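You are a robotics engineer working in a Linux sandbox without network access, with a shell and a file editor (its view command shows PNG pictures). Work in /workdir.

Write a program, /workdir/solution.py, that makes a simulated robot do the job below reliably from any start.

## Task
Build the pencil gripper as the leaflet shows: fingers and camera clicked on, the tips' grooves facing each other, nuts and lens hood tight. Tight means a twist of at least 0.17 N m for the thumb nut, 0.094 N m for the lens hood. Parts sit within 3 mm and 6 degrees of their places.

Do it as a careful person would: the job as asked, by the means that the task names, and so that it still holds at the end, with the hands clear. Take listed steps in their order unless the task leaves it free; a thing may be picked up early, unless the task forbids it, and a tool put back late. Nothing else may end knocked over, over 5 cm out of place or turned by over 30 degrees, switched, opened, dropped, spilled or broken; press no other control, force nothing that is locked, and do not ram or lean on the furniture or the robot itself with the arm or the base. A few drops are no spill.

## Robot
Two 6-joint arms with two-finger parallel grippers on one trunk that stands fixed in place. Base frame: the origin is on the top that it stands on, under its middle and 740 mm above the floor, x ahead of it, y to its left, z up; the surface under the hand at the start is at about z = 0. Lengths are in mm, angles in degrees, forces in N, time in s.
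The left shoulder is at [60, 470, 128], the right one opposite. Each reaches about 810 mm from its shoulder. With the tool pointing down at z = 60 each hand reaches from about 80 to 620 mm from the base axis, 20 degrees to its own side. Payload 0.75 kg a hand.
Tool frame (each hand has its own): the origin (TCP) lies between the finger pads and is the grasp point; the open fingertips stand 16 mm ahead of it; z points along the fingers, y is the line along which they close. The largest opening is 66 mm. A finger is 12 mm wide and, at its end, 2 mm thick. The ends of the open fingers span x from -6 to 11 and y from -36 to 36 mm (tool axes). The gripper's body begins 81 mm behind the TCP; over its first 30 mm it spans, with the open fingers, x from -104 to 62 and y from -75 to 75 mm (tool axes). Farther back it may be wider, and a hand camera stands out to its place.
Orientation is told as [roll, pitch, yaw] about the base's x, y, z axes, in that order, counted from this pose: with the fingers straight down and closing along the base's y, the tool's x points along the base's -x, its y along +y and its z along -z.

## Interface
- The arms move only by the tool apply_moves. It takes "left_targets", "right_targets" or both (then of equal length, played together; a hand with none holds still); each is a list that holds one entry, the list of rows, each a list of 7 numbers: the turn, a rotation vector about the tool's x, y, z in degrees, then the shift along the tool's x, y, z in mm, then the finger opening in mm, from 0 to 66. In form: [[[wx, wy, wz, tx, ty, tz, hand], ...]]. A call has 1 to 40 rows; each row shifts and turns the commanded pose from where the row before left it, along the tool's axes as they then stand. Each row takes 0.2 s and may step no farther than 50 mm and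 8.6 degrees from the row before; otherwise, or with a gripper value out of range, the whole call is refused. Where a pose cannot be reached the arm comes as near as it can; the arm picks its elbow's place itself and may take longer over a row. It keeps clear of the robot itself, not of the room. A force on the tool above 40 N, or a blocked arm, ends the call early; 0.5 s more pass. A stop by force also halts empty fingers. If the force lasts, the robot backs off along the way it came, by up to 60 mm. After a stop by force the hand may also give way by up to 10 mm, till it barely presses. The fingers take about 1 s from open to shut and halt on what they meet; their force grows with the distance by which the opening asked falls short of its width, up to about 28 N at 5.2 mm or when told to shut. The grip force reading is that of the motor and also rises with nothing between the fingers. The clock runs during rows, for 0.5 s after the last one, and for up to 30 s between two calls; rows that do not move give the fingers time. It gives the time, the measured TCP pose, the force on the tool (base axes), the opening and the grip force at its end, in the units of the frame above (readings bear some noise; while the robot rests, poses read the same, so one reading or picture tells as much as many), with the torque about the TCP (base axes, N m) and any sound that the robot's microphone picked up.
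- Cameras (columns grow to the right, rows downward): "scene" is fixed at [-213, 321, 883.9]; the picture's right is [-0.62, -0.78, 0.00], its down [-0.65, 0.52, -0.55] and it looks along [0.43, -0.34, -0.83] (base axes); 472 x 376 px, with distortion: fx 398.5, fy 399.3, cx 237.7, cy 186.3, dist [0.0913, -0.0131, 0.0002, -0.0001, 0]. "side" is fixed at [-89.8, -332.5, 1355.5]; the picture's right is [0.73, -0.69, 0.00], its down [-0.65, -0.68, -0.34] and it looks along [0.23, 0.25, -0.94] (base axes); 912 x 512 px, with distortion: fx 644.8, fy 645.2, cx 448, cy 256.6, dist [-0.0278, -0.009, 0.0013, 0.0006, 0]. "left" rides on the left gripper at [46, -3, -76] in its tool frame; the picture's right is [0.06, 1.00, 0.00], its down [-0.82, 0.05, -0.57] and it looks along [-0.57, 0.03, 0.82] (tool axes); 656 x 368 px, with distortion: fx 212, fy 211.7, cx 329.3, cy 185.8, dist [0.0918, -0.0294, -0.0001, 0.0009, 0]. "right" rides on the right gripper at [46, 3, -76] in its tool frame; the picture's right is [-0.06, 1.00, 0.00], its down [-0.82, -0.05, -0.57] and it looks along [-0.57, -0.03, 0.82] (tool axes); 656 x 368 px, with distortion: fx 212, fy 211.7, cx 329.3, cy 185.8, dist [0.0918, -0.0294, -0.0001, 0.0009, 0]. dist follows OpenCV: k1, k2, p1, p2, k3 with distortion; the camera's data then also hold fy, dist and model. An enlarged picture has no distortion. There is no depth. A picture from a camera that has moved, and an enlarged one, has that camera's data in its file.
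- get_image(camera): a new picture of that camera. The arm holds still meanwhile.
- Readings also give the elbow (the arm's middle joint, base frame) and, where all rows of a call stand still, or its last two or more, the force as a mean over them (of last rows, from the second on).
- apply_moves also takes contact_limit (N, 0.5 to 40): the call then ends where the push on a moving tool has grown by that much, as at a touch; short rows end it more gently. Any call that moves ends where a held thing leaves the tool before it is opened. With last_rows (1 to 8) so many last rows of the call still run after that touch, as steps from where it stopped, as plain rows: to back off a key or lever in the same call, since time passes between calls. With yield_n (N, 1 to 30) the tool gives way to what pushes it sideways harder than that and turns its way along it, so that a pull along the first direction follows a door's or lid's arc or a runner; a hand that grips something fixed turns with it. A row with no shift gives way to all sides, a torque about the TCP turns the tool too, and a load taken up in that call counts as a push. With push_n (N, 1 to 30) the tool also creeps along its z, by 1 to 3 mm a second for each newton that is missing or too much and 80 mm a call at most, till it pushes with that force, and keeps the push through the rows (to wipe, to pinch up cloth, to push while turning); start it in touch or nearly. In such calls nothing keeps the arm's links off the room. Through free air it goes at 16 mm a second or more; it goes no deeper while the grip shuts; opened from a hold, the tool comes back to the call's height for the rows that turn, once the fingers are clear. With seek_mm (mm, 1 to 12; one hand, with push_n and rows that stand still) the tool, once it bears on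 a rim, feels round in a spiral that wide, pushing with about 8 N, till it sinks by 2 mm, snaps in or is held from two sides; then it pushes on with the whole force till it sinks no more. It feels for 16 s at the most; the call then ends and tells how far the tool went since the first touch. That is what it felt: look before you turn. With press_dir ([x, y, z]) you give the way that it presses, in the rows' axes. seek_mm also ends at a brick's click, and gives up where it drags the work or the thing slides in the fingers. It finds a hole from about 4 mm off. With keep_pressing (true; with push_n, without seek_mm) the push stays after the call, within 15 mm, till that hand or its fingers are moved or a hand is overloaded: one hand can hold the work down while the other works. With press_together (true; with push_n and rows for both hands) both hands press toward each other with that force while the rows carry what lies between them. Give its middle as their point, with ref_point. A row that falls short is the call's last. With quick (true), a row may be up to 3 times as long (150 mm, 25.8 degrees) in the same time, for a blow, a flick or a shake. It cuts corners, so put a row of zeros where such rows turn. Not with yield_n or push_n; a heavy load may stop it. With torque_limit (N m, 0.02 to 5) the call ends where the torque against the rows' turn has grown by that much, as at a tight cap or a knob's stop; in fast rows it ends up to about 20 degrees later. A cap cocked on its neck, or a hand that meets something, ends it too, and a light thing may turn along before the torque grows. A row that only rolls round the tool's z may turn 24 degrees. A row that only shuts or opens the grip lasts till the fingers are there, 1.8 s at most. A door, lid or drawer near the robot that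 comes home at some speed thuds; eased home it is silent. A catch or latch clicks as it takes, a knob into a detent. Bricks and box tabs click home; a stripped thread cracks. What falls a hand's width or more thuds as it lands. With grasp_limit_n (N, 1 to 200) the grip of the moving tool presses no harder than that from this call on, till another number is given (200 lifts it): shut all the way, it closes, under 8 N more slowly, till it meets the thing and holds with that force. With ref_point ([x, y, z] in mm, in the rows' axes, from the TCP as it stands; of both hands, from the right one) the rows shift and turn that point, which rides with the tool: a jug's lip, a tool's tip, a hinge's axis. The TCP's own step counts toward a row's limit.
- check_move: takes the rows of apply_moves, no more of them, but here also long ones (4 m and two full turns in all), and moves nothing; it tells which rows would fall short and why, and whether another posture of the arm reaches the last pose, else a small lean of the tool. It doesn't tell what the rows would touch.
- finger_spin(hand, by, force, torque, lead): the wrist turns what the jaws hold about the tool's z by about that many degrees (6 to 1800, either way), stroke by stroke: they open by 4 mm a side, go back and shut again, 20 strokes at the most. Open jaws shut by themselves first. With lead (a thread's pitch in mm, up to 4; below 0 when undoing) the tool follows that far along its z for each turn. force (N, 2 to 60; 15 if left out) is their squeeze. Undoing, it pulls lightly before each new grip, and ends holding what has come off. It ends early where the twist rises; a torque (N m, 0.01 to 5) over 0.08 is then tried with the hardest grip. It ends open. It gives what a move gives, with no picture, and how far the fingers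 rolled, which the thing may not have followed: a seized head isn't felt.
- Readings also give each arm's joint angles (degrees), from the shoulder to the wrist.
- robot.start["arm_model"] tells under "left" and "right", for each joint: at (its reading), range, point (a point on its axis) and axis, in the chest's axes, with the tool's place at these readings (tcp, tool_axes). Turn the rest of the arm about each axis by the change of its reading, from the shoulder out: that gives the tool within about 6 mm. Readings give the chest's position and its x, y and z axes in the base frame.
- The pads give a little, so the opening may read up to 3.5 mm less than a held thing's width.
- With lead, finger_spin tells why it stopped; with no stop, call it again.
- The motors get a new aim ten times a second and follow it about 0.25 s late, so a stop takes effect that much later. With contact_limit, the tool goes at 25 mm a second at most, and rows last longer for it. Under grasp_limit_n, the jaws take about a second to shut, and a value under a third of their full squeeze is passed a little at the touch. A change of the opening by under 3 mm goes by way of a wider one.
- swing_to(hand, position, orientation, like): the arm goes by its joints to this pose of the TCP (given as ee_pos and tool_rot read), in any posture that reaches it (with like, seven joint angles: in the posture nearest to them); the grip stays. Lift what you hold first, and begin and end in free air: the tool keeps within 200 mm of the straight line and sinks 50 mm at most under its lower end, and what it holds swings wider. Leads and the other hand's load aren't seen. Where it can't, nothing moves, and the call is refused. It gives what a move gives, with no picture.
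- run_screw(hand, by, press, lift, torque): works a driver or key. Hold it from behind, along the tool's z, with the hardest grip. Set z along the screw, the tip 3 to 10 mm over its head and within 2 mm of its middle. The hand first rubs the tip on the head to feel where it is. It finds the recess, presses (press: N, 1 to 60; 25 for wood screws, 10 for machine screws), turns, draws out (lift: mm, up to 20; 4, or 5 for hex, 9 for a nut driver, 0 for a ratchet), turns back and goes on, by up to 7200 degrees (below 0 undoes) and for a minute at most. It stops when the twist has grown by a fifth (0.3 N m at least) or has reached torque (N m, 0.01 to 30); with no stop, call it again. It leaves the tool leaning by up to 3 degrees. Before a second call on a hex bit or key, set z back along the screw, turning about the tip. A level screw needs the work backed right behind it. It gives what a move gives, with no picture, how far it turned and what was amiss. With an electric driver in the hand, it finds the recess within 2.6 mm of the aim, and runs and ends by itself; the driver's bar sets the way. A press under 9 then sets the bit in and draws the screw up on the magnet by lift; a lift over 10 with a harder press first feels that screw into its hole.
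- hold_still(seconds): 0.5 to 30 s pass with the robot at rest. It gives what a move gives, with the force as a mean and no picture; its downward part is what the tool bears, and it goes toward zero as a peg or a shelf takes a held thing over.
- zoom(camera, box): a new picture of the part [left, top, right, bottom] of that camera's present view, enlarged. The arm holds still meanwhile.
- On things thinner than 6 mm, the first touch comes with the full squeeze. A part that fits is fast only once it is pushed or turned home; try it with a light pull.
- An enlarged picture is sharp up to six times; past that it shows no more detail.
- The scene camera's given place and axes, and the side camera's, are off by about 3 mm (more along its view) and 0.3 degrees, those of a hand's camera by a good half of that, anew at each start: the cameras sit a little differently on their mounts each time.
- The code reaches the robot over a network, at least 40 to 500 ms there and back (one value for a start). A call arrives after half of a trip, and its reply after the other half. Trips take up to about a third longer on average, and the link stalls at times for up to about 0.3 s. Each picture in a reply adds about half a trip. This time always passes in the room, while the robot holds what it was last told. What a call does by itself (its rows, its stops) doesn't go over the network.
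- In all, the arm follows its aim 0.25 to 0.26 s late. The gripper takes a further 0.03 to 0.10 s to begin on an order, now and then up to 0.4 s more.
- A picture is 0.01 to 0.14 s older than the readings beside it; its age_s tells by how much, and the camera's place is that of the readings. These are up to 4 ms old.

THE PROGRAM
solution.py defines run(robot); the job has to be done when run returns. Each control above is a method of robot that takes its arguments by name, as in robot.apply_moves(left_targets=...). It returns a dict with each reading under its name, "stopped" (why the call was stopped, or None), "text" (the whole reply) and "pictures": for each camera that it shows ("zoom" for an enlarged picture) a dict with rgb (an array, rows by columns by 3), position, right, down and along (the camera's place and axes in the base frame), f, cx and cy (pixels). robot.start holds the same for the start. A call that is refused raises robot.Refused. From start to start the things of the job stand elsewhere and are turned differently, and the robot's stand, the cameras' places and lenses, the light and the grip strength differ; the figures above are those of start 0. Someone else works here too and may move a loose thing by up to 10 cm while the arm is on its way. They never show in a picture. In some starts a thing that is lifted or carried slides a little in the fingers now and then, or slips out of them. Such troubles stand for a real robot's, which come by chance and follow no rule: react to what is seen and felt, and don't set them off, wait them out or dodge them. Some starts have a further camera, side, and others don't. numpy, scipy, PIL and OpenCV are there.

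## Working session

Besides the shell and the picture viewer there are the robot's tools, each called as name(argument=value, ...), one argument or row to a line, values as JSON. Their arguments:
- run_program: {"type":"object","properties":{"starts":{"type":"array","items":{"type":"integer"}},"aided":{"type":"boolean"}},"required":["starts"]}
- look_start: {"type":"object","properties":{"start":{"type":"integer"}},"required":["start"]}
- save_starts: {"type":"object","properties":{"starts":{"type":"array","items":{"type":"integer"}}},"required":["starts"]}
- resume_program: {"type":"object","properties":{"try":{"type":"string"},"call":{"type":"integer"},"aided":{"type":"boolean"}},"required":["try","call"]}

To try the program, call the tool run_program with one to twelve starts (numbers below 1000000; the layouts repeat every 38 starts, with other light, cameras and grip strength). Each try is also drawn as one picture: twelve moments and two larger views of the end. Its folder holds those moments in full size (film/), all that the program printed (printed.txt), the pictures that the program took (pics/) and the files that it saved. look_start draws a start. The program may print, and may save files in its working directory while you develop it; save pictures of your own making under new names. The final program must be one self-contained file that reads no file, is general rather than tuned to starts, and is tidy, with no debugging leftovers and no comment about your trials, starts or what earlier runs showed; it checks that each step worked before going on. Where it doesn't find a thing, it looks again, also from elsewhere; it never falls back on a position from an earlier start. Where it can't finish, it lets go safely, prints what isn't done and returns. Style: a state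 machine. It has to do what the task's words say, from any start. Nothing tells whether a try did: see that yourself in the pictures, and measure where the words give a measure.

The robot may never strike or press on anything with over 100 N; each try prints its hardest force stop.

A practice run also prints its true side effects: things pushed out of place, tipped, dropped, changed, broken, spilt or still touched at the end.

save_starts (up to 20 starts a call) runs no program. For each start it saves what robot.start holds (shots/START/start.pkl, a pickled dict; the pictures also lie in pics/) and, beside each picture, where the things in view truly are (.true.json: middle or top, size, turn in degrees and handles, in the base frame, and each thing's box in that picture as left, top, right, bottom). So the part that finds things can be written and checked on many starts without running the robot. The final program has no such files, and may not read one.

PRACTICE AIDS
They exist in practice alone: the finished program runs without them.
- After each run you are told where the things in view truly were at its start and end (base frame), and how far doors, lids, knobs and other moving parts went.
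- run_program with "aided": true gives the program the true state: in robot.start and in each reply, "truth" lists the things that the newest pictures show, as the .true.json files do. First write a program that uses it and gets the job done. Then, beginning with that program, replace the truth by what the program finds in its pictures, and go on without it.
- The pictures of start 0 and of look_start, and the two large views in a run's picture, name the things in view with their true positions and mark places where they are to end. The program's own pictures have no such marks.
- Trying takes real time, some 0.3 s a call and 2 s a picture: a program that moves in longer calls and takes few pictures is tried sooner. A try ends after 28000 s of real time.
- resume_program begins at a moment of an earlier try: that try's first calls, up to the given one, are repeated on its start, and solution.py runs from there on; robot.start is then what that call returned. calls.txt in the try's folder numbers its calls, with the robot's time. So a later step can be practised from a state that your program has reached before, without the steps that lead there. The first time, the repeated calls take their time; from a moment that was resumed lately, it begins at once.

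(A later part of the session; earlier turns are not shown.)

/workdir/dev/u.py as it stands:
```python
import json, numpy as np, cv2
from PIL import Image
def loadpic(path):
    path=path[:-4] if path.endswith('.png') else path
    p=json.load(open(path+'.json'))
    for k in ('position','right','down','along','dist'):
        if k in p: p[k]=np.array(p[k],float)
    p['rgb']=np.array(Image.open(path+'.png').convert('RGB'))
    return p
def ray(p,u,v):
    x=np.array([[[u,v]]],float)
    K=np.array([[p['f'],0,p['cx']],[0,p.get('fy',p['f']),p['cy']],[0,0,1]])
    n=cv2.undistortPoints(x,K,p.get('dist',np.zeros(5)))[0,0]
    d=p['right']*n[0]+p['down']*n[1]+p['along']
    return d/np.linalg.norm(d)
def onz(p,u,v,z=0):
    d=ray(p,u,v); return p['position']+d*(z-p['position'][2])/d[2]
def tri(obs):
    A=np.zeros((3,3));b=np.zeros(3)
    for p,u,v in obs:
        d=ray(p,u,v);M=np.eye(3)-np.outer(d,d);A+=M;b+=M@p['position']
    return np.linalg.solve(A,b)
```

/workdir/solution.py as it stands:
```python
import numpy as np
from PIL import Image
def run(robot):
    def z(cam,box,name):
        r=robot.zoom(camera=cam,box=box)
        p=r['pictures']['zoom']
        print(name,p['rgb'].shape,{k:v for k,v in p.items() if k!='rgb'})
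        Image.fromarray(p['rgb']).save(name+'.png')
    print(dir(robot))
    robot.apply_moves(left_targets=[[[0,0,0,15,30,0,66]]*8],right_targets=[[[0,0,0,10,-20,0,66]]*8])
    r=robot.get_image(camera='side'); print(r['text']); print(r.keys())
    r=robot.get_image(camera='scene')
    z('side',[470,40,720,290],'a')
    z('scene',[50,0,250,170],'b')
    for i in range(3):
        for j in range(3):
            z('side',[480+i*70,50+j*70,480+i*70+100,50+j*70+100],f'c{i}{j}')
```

View /workdir/runs/004_start0/b.png

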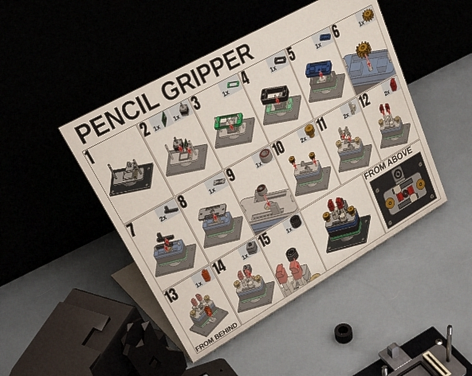

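```bash
cd /workdir/dev; python3 -c "
from u import *
a=loadpic('../runs/004_start0/pics/004_zoom');b=loadpic('../runs/004_start0/pics/005_zoom')
print(tri([(a,342,33),(b,59,127)]),tri([(a,229,257),(b,196,363)]),tri([(a,517,490),(b,447,202)]))
"
cat > lib0.py <<'E'
import numpy as np, cv2, pickle
from scipy.spatial.transform import Rotation as Rot
from PIL import Image
R0=np.diag([-1.,1.,-1.])
def rpy2R(rpy): return Rot.from_euler('xyz',rpy,degrees=True).as_matrix()@R0
def R2rpy(R): return Rot.from_matrix(R@R0).as_euler('xyz',degrees=True)
LOG=[]
def log(tag,r):
    LOG.append((tag,{k:v for k,v in r.items() if k!='pictures'}))
    pickle.dump(LOG,open('log.pkl','wb'))
class Arm:
    def __init__(s,robot,side):
        s.robot=robot;s.side=side;s.upd(robot.start);s.p=s.mp.copy();s.R=s.mR.copy();s.open=66
    def upd(s,r):
        s.r=r;s.mp=np.array(r[s.side+'_ee_pos']);s.mR=rpy2R(r[s.side+'_tool_rot'])
    def rows(s,p,R,op,step=30,ang=7,n=None):
        rv=Rot.from_matrix(s.R.T@R).as_rotvec(degrees=True)
        n=n or max(1,int(np.ceil(max(np.linalg.norm(p-s.p)/step,np.linalg.norm(rv)/ang))))
        out=[];Rc=s.R
        for i in range(n):
            out.append([*map(float,rv/n),*map(float,Rc.T@(p-s.p)/n),float(op)])
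            Rc=Rc@Rot.from_rotvec(rv/n,degrees=True).as_matrix()
        return out
    def go(s,p=None,R=None,op=None,step=30,ang=7,n=None,hold=0,**kw):
        p=s.p if p is None else np.array(p,float);R=s.R if R is None else R;op=s.open if op is None else op
        rows=s.rows(p,R,op,step,ang,n)+[[0,0,0,0,0,0,float(op)]]*hold
        for i in range(0,len(rows),40):
            r=s.robot.apply_moves(**{s.side+'_targets':[rows[i:i+40]]},**kw)
        s.p=p;s.R=R;s.open=op;s.upd(r);log(('go',s.side,p.tolist(),R2rpy(R).tolist(),op,kw),r)
        return r
def project(p,X):
    d=np.asarray(X,float)-p['position']
    x=d@p['right']/(d@p['along']);y=d@p['down']/(d@p['along'])
    k=p.get('dist',np.zeros(5));r2=x*x+y*y;f=1+k[0]*r2+k[1]*r2*r2
    xd=x*f+2*k[2]*x*y+k[3]*(r2+2*x*x);yd=y*f+k[2]*(r2+2*y*y)+2*k[3]*x*y
    return np.stack([p['f']*xd+p['cx'],p.get('fy',p['f'])*yd+p['cy']],-1)
E
cat lib0.py > ../solution.py; cat >> ../solution.py <<'E'
def run(robot):
    L=Arm(robot,'left');Rr=Arm(robot,'right')
    L.go([250,350,250])
    for i in range(3):
        r=Rr.go(); print(r['right_ee_pos'],r['right_tool_rot'])
    print(r['text']); print(list(r['pictures']))
    Rr.go([280,-90,200],rpy2R([0,-40,0]),hold=3)
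    r=robot.get_image(camera='right');print(r['pictures']['right']['position'],Rr.mp)
    r=robot.zoom(camera='right',box=[220,60,440,184])
    print({k:v for k,v in r['pictures']['zoom'].items() if k!='rgb'})
E
```

```text
[621.65113086 145.51535896 265.56895815] [473.46075174 134.09046615   1.82260558] [ 503.10256025 -282.8032932    -1.62221517]
```

run_program(
  starts=[0],
)

```text
start 0: the program ran to its end; ended at 9 s after 7 calls; force stops 0; side effects: none; picture: runs/005_start0/film.png
truly, at the start (base frame, mm): gripper motor middle [488.0, 218.0, 28.0], turned -159.0 degrees; driver board middle [349.0, 167.0, 18.0], turned -83.0 degrees; light ring middle [151.0, 64.0, 4.0], turned 135.0 degrees; motor shell middle [91.0, 262.0, 12.0], turned -96.0 degrees; jaw guide middle [217.0, 238.0, 8.0], turned -84.0 degrees; pinion middle [288.0, 73.0, 5.0], turned 64.0 degrees; slotted cover middle [320.0, 274.0, 15.0], turned -117.0 degrees; ball bearing middle [177.0, -109.0, 5.0], turned -13.0 degrees; toothed jaw middle [255.0, -281.0, 17.0], turned 113.0 degrees; grooved tip middle [129.0, -355.0, 15.0], turned 74.0 degrees; toothed jaw middle [247.0, -176.0, 17.0], turned -59.0 degrees; grooved tip middle [193.0, -179.0, 15.0], turned -21.0 degrees; camera post middle [168.0, -257.0, 25.0], turned 127.0 degrees; thumb nut middle [371.0, 85.0, 12.0], turned 35.0 degrees; gripper finger middle [232.0, -352.0, 26.0], turned -75.0 degrees; thumb nut middle [329.0, -391.0, 12.0], turned -73.0 degrees
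truly, at the end (base frame, mm): gripper motor middle [488.0, 218.0, 28.0], turned -159.0 degrees; driver board middle [349.0, 167.0, 18.0], turned -83.0 degrees; light ring middle [151.0, 64.0, 4.0], turned 135.0 degrees; motor shell middle [91.0, 262.0, 12.0], turned -96.0 degrees; jaw guide middle [217.0, 238.0, 8.0], turned -84.0 degrees; pinion middle [288.0, 73.0, 5.0], turned 64.0 degrees; slotted cover middle [320.0, 274.0, 15.0], turned -117.0 degrees; ball bearing middle [177.0, -109.0, 5.0], turned -13.0 degrees; toothed jaw middle [255.0, -281.0, 17.0], turned 113.0 degrees; grooved tip middle [129.0, -355.0, 15.0], turned 74.0 degrees; toothed jaw middle [247.0, -176.0, 17.0], turned -59.0 degrees; grooved tip middle [193.0, -179.0, 15.0], turned -21.0 degrees; camera post middle [168.0, -257.0, 25.0], turned 127.0 degrees; thumb nut middle [371.0, 85.0, 12.0], turned 35.0 degrees; gripper finger middle [232.0, -352.0, 26.0], turned -75.0 degrees; thumb nut middle [329.0, -391.0, 12.0], turned -73.0 degrees
[298.9, -190.1, 252.5] [-0.3, 0.4, 0.1]
[298.9, -190.1, 252.5] [-0.3, 0.4, 0.1]
[298.9, -190.1, 252.5] [-0.3, 0.4, 0.1]
t: 5.5
left_ee_pos: [250.9, 350.7, 250.4]
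left_tool_rot: [0.1, 0.3, 0.0]
left_contact_force: [4.1, -3.7, 2.1]
left_mean force: [4.57, -3.41, 2.08]
left_wrist_torque: [-0.06, -0.15, 0.05]
left_gripper_width: 66.0
left_grasp_force: 0.1
left_joint angles: [31.9, -25.0, 0.0, 110.2, 0.1, 95.1, 31.9]
left_elbow: [-1.9, 508.0, 425.1]
right_ee_pos: [298.9, -190.1, 252.5]
right_tool_rot: [-0.3, 0.4, 0.1]
right_contact_force: [-0.8, -1.4, -0.1]
right_mean force: [-0.29, -0.66, -0.31]
right_wrist_torque: [0.0, -0.01, -0.03]
right_gripper_width: 66.0
right_grasp_force: 0.1
right_joint angles: [49.4, 2.2, 0.0, 82.7, 0.1, 95.6, 49.3]
right_elbow: [106.0, -416.1, 426.0]
right joints allow a turn about the tool's z of: [120.0, -220.0]
chest position: [0.1, 0.1, 128.0]
chest axes: [[1.0, 0.0, 0.0], [0.0, 1.0, 0.0], [0.0, 0.0, 1.0]]
[]
[194.3 -86.4 231. ] [279.8 -89.3 204.1]
{'position': array([194.3, -86.4, 230.9]), 'right': array([0.0483, 0.9975, 0.0502]), 'down': array([ 0.2501, -0.0607,  0.9663]), 'along': array([ 0.967 , -0.0341, -0.2524]), 'f': 645.9, 'cx': 326.3, 'cy': 376.0, 'age_s': 0.044}
```

```bash
cd /workdir; ls runs/005_start0/pics
```

```text
000_left.json
000_left.png
000_right.json
000_right.png
000_scene.json
000_scene.png
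000_side.json
000_side.png
007_right.json
007_right.png
008_zoom.json
008_zoom.png
```

View /workdir/runs/005_start0/pics/006_right.png

```text
The path /workdir/runs/005_start0/pics/006_right.png does not exist. Please provide a valid path.
```

View /workdir/runs/005_start0/pics/007_zoom.png

```text
The path /workdir/runs/005_start0/pics/007_zoom.png does not exist. Please provide a valid path.
```

View /workdir/runs/005_start0/pics/007_right.png

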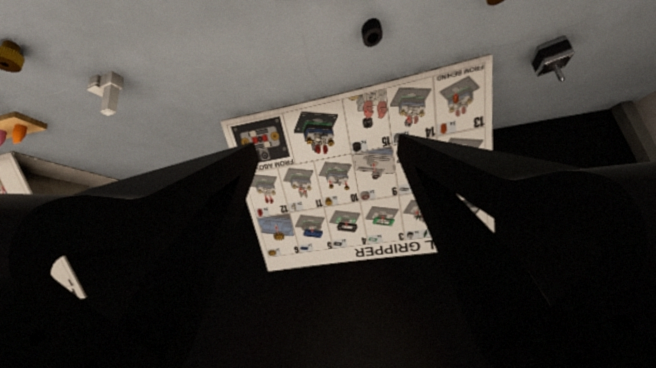

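View /workdir/runs/005_start0/pics/008_zoom.png

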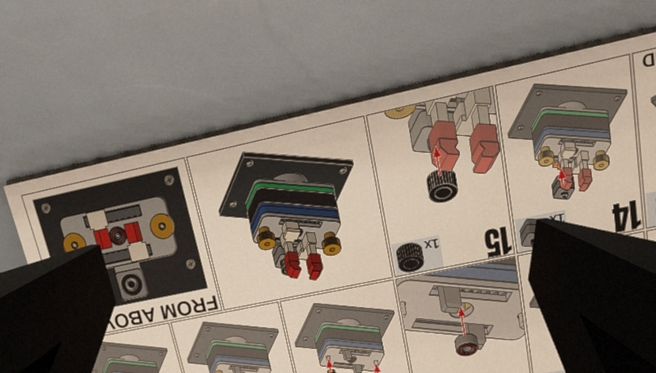

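```bash
cd /workdir/dev; cat lib0.py > ../solution.py; cat >> ../solution.py <<'E'
def run(robot):
    L=Arm(robot,'left');Rr=Arm(robot,'right')
    BL=np.array([473.,134,0]);ex=np.array([30.,-417,0]);ex/=np.linalg.norm(ex);ey=np.array([148.,11,265]);ey/=np.linalg.norm(ey)
    L.go([250,400,250])
    for arm,cols in ((Rr,(5,4,3)),(L,(0,1,2))):
        if arm is L: Rr.go([280,-200,250]);Rr.go([250,-400,250],rpy2R([0,0,0]))
        for c in cols:
            for row in ((0,1,2) if c%2 else (2,1,0)):
                X=BL+ex*(10+66.6*(c+.5))+ey*(10+83*(row+.5))
                R=rpy2R([0,-50,0])
                cam=X-R@np.array([-0.17,0,0.98])*150
                p=cam-R@np.array([46,0,-76])
                if arm.p[0]<290 and abs(arm.p[1])>180: arm.go([p[0]-30,p[1],250],R)
                arm.go(p,R,hold=2)
                r=robot.get_image(camera=arm.side);pic=r['pictures'][arm.side]
                u,v=project(pic,X)
                for dv in (-38,38):
                    v0=max(0,v+dv-46)
                    robot.zoom(camera=arm.side,box=[u-82,v0,u+82,v0+92])
E
```

```text
(no output)
```

run_program(
  starts=[0],
)

```text
start 0: the program ran to its end; ended at 56 s after 76 calls; force stops 0; side effects: none; picture: runs/006_start0/film.png
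truly, at the start (base frame, mm): gripper motor middle [488.0, 218.0, 28.0], turned -159.0 degrees; driver board middle [349.0, 167.0, 18.0], turned -83.0 degrees; light ring middle [151.0, 64.0, 4.0], turned 135.0 degrees; motor shell middle [91.0, 262.0, 12.0], turned -96.0 degrees; jaw guide middle [217.0, 238.0, 8.0], turned -84.0 degrees; pinion middle [288.0, 73.0, 5.0], turned 64.0 degrees; slotted cover middle [320.0, 274.0, 15.0], turned -117.0 degrees; ball bearing middle [177.0, -109.0, 5.0], turned -13.0 degrees; toothed jaw middle [255.0, -281.0, 17.0], turned 113.0 degrees; grooved tip middle [129.0, -355.0, 15.0], turned 74.0 degrees; toothed jaw middle [247.0, -176.0, 17.0], turned -59.0 degrees; grooved tip middle [193.0, -179.0, 15.0], turned -21.0 degrees; camera post middle [168.0, -257.0, 25.0], turned 127.0 degrees; thumb nut middle [371.0, 85.0, 12.0], turned 35.0 degrees; gripper finger middle [232.0, -352.0, 26.0], turned -75.0 degrees; thumb nut middle [329.0, -391.0, 12.0], turned -73.0 degrees
truly, at the end (base frame, mm): gripper motor middle [488.0, 218.0, 28.0], turned -159.0 degrees; driver board middle [349.0, 167.0, 18.0], turned -83.0 degrees; light ring middle [151.0, 64.0, 4.0], turned 135.0 degrees; motor shell middle [91.0, 262.0, 12.0], turned -96.0 degrees; jaw guide middle [217.0, 238.0, 8.0], turned -84.0 degrees; pinion middle [288.0, 73.0, 5.0], turned 64.0 degrees; slotted cover middle [320.0, 274.0, 15.0], turned -117.0 degrees; ball bearing middle [177.0, -109.0, 5.0], turned -13.0 degrees; toothed jaw middle [255.0, -281.0, 17.0], turned 113.0 degrees; grooved tip middle [129.0, -355.0, 15.0], turned 74.0 degrees; toothed jaw middle [247.0, -176.0, 17.0], turned -59.0 degrees; grooved tip middle [193.0, -179.0, 15.0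], turned -21.0 degrees; camera post middle [168.0, -257.0, 25.0], turned 127.0 degrees; thumb nut middle [371.0, 85.0, 12.0], turned 35.0 degrees; gripper finger middle [232.0, -352.0, 26.0], turned -75.0 degrees; thumb nut middle [329.0, -391.0, 12.0], turned -73.0 degrees
```

```bash
cd /workdir/dev; cat > stitch.py <<'E'
from u import *
import glob
a=loadpic('../runs/004_start0/pics/004_zoom')
S=9
src=np.float32([[342,33],[689,290],[517,490],[229,257]]);dst=np.float32([[0,0],[420,0],[420,297],[0,297]])
H=cv2.getPerspectiveTransform(src,dst*3)
ref=cv2.warpPerspective(a['rgb'],H,(1260,891),flags=cv2.INTER_CUBIC)
sift=cv2.SIFT_create()
kr,dr=sift.detectAndCompute(cv2.cvtColor(ref,cv2.COLOR_RGB2GRAY),None)
acc=np.zeros((297*S,420*S,3),np.float32);w=np.zeros((297*S,420*S),np.float32)+1e-9
acc+=cv2.resize(ref,(420*S,297*S))*1e-9
BL=np.array([473.,134,0]);ex=np.array([30.,-417,0]);ex/=np.linalg.norm(ex);ey=np.array([148.,11,265]);ey/=np.linalg.norm(ey)
for f in sorted(glob.glob('../runs/006_start0/pics/*zoom.png')):
    p=loadpic(f)
    Rm=np.array([p['right'],p['down'],p['along']]);K=np.array([[p['f'],0,p['cx']],[0,p['f'],p['cy']],[0,0,1]])
    H0=K@Rm@np.stack([ex/3,-ey/3,BL+ey*297-p['position']],1)
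    wi=cv2.warpPerspective(cv2.GaussianBlur(p['rgb'],(0,0),1.0),H0,(1260,891),flags=cv2.WARP_INVERSE_MAP|cv2.INTER_LINEAR)
    k,d=sift.detectAndCompute(cv2.cvtColor(wi,cv2.COLOR_RGB2GRAY),None)
    m=[x for x,y in cv2.BFMatcher().knnMatch(d,dr,k=2) if np.hypot(*np.subtract(k[x.queryIdx].pt,kr[x.trainIdx].pt))<100]
    H1,inl=cv2.findHomography(np.float32([k[x.queryIdx].pt for x in m]),np.float32([kr[x.trainIdx].pt for x in m]),cv2.RANSAC,2.5)
    print(f[-12:],inl.sum(),end=' ')
    if inl.sum()<9: continue
    Hf=np.diag([S/3,S/3,1])@H1@np.linalg.inv(H0)
    h,ww=p['rgb'].shape[:2]
    yy,xx=np.mgrid[:h,:ww];wt=(np.minimum(np.minimum(xx,ww-xx),np.minimum(yy,h-yy))/100.)**8
    g=cv2.cvtColor(p['rgb'],cv2.COLOR_RGB2GRAY)
    dark=cv2.morphologyEx((g<30).astype(np.uint8),cv2.MORPH_OPEN,np.ones((25,25)));dark[:h//2]=0
    wt*=1-cv2.dilate(dark,np.ones((35,35)))*0.999999
    W=cv2.warpPerspective(wt.astype(np.float32),Hf,(420*S,297*S))
    acc+=cv2.warpPerspective(p['rgb'],Hf,(420*S,297*S),flags=cv2.INTER_CUBIC)*W[...,None];w+=W
out=np.clip((acc/w[...,None]/255)**0.8*300,0,255).astype(np.uint8)
Image.fromarray(out).save('leaflet.png')
for r in range(3):
    for c in range(2):
        y0=int((34+85*r)*S);x0=int((8+202*c)*S)
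        Image.fromarray(out[y0:y0+88*S,x0:x0+204*S]).save(f'leaf_{r}{c}.png')
E
python3 stitch.py
```

```text
005_zoom.png 23 006_zoom.png 37 009_zoom.png 4 010_zoom.png 36 014_zoom.png 14 015_zoom.png 58 018_zoom.png 14 019_zoom.png 46 022_zoom.png 6 024_zoom.png 57 027_zoom.png 0 028_zoom.png 54 031_zoom.png 6 032_zoom.png 39 036_zoom.png 8 037_zoom.png 41 040_zoom.png 12 041_zoom.png 56 049_zoom.png 7 050_zoom.png 28 053_zoom.png 5 054_zoom.png 27 058_zoom.png 6 059_zoom.png 29 062_zoom.png 10 063_zoom.png 33 067_zoom.png 7 068_zoom.png 35 071_zoom.png 4 072_zoom.png 38 075_zoom.png 4 076_zoom.png 24 080_zoom.png 16 081_zoom.png 12 084_zoom.png 17 085_zoom.png 9 
```

View /workdir/dev/leaf_00.png

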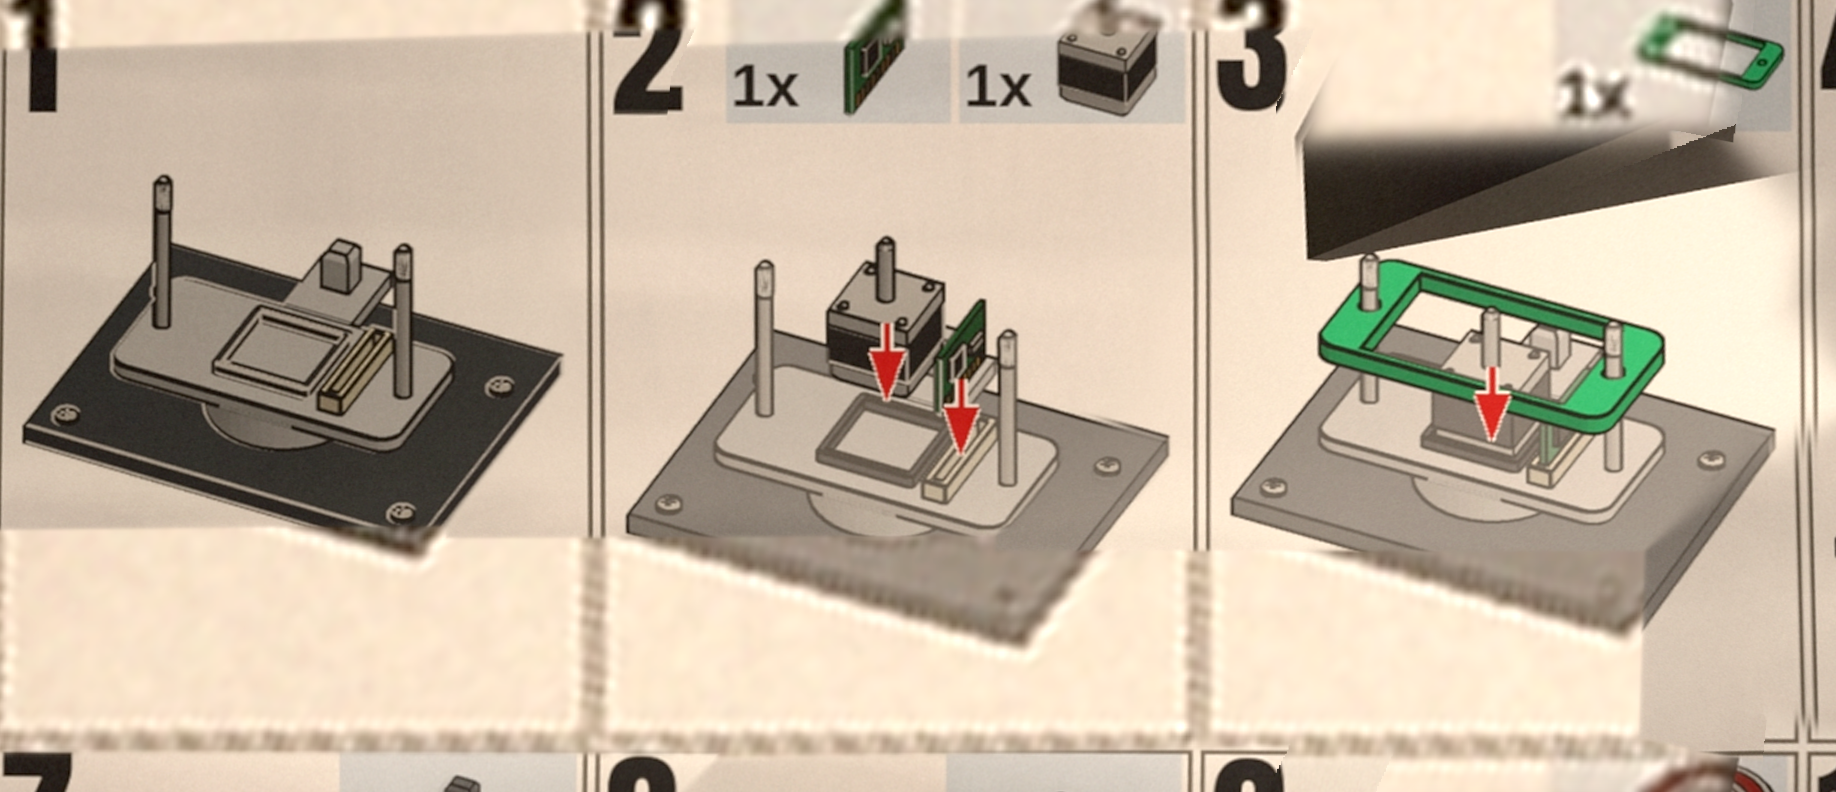

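View /workdir/dev/leaf_01.png

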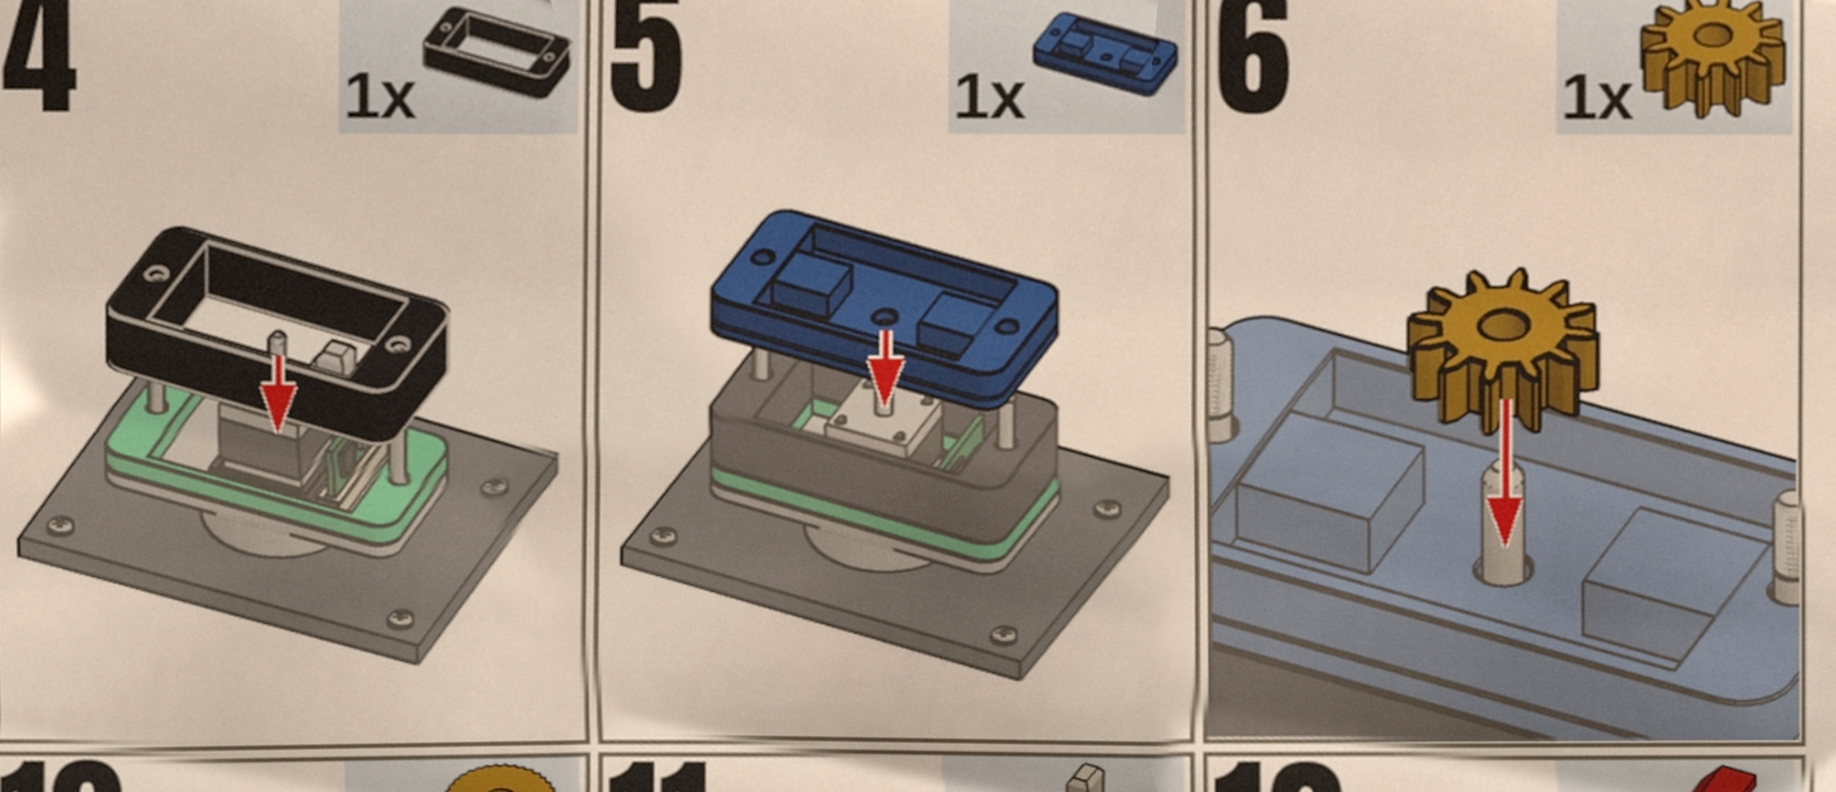

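View /workdir/dev/leaf_10.png

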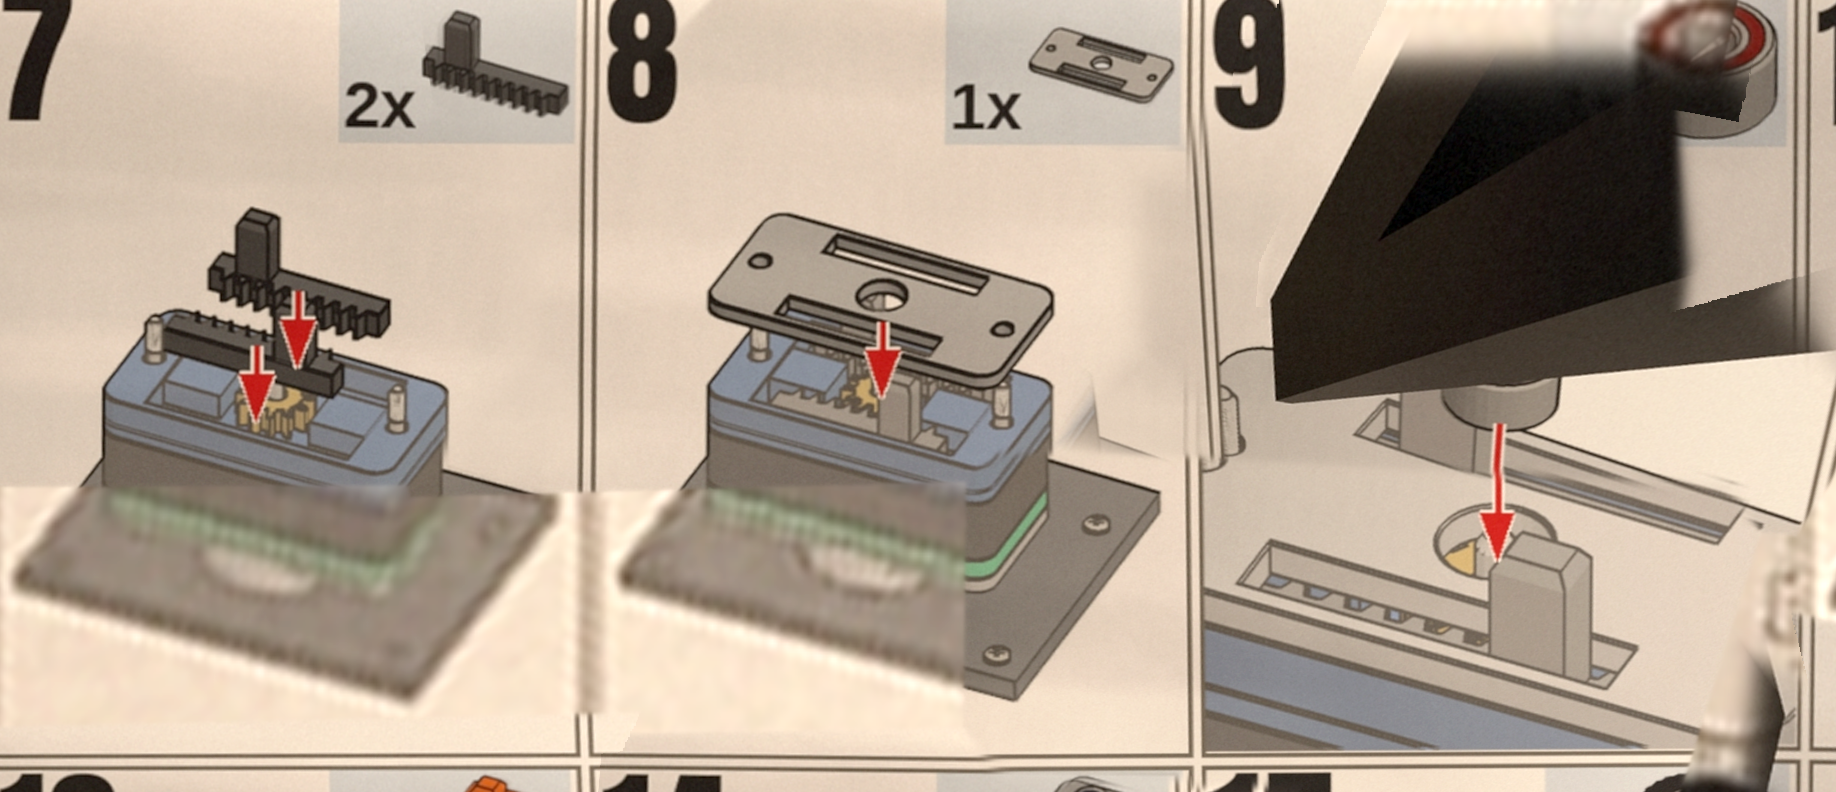

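View /workdir/dev/leaf_11.png

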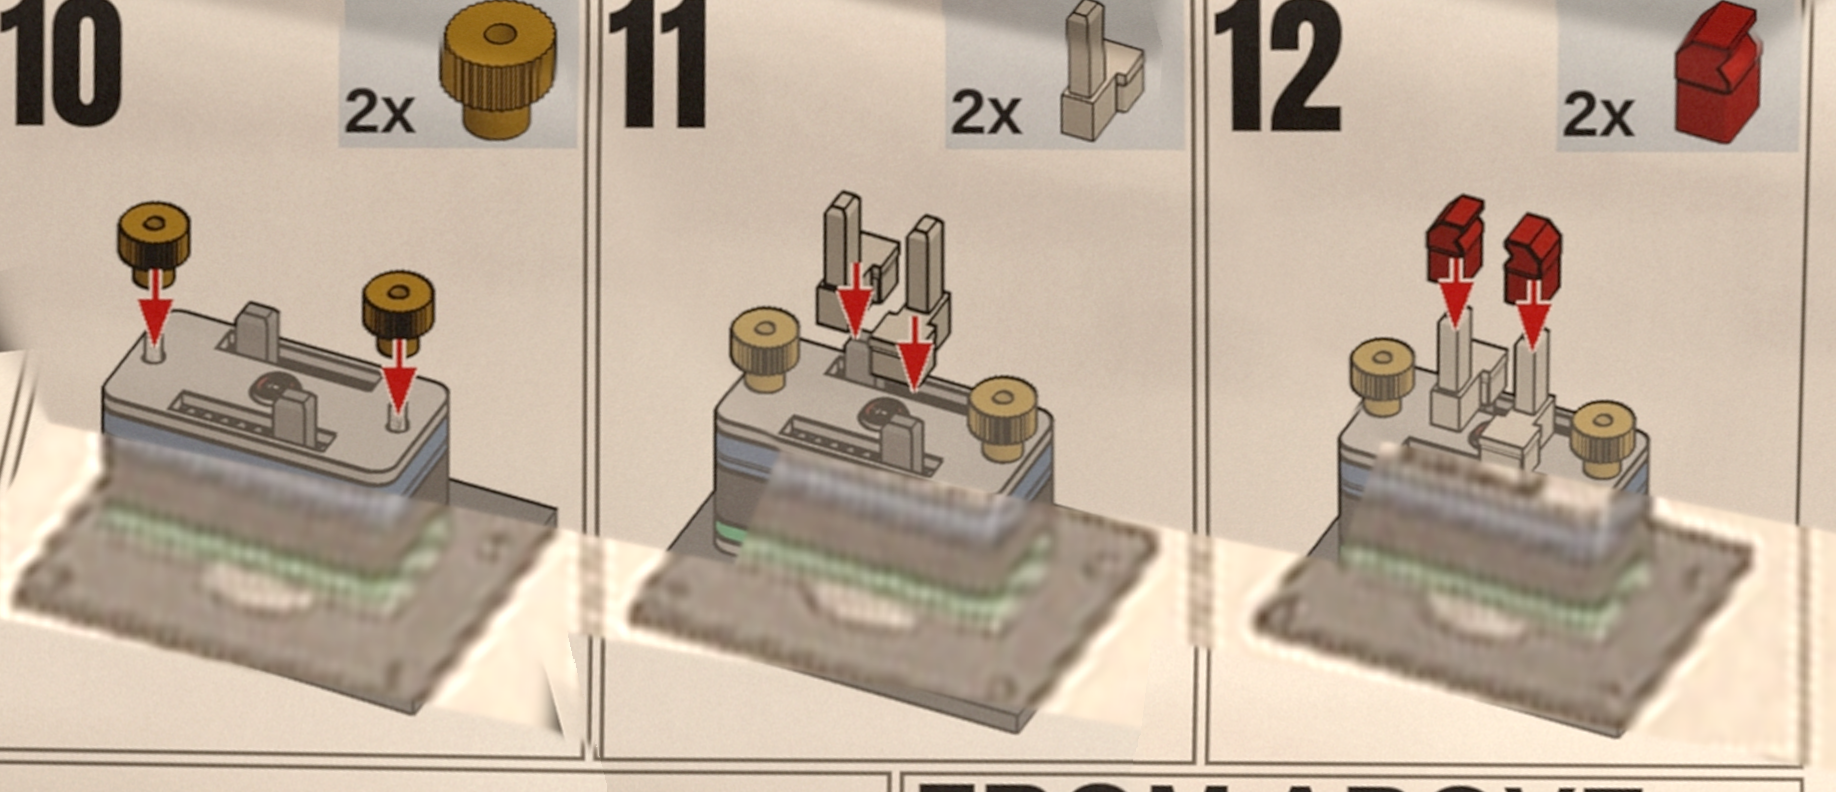

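View /workdir/dev/leaf_20.png

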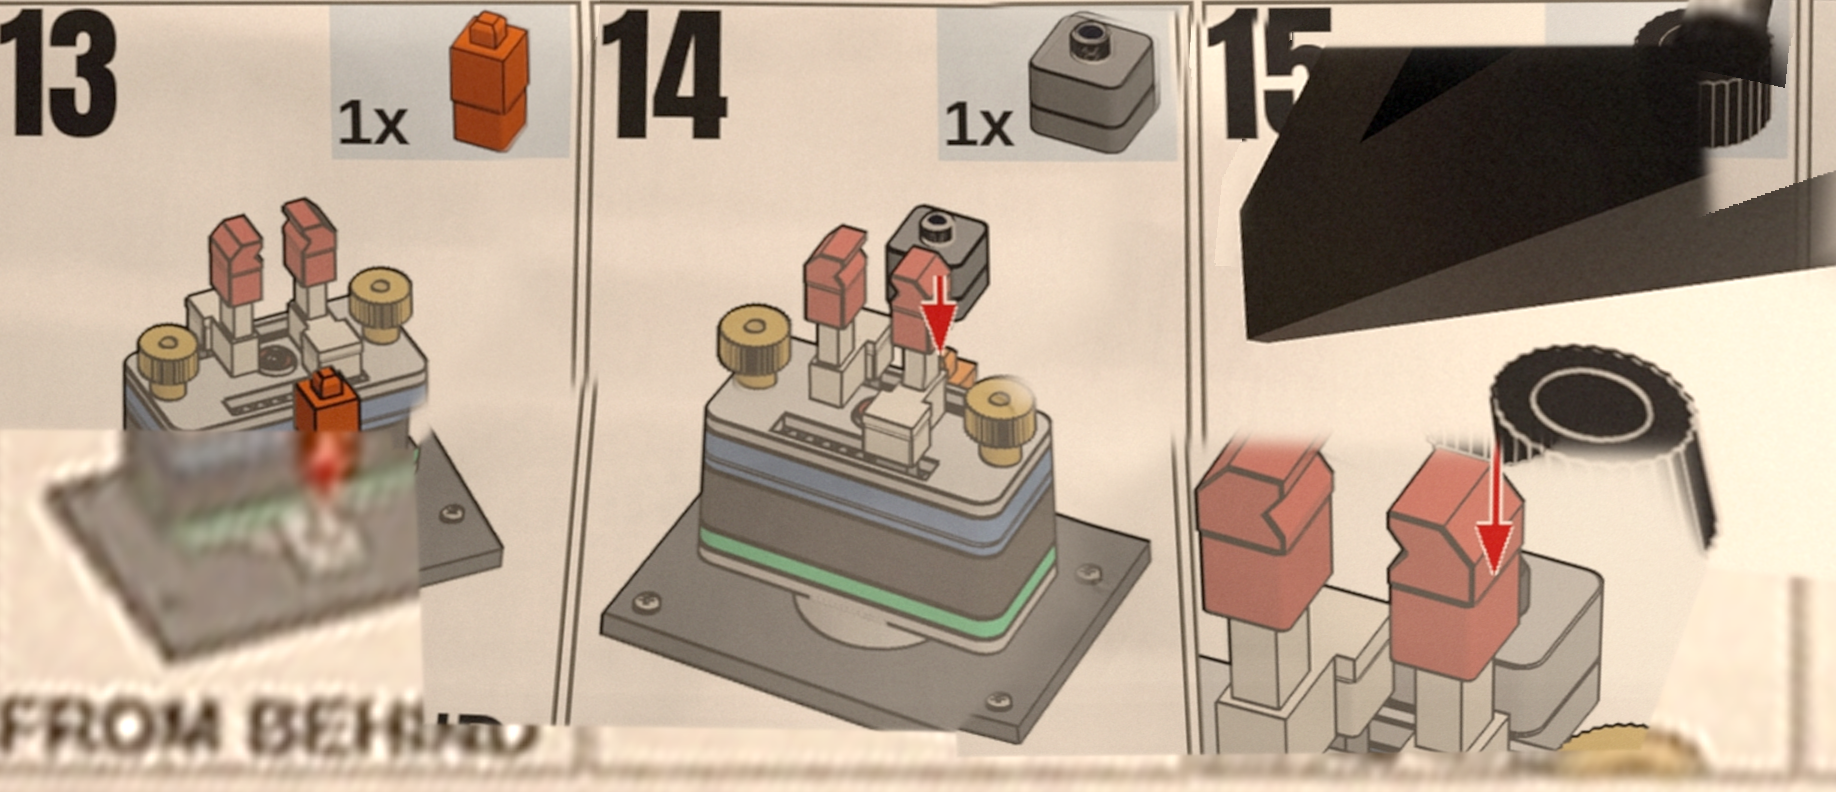

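View /workdir/dev/leaf_21.png

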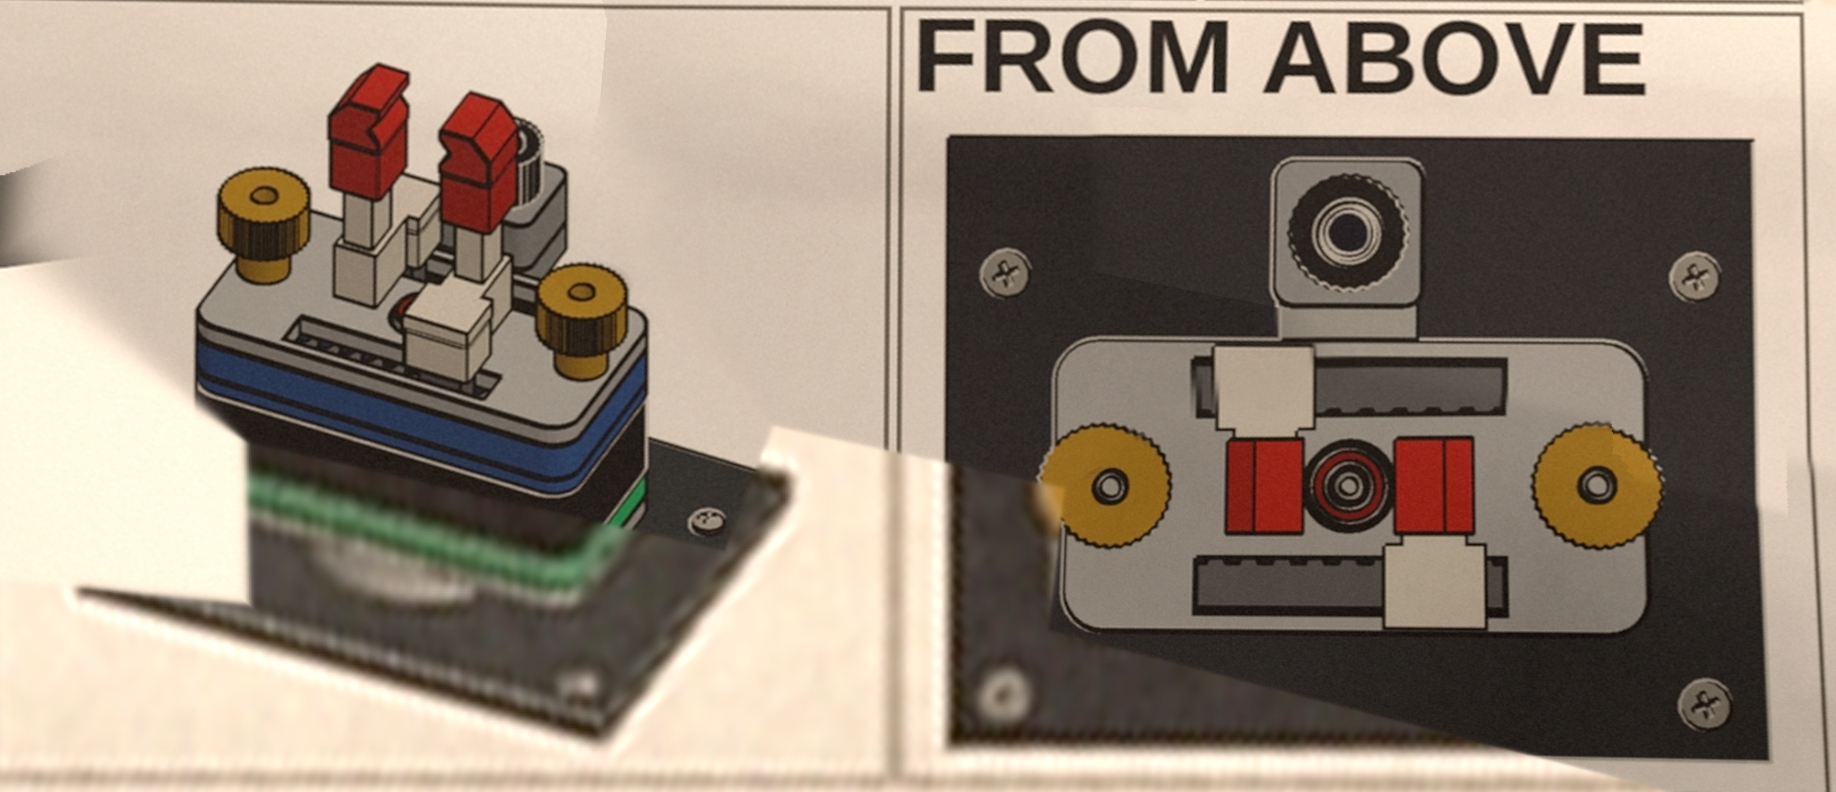

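```bash
cd /workdir
cd dev; cat > top.py <<'E'
from u import *
from lib0 import project
import sys
def top(s,cam='side',sc=0.5):
    p=loadpic(f'../shots/{s}/pics/000_{cam}')
    xs=np.arange(760,-100,-1/sc);ys=np.arange(700,-700,-1/sc)
    X=np.stack([*np.meshgrid(xs,ys,indexing='ij'),np.zeros((len(xs),len(ys)))],-1)
    uv=project(p,X).astype(np.float32)
    im=cv2.remap(p['rgb'],uv[...,0],uv[...,1],cv2.INTER_CUBIC)
    im=(255*(im/255.)**.7).astype(np.uint8)
    for y in (470,-470): cv2.circle(im,(int((700-y)*sc),int((760-60)*sc)),int(560*sc),(0,255,255),1)
    cv2.putText(im,str(s),(5,25),0,.8,(255,255,0),2)
    return im
ss=list(map(int,sys.argv[1:]))
ims=[top(s,sc=0.45) for s in ss]
Image.fromarray(np.vstack([np.hstack(ims[i:i+3]) for i in range(0,len(ims),3)])).save('/tmp/v.png')
E
python3 top.py 1 2 3 4 5 10 16 20 22
```

```text
(no output)
```

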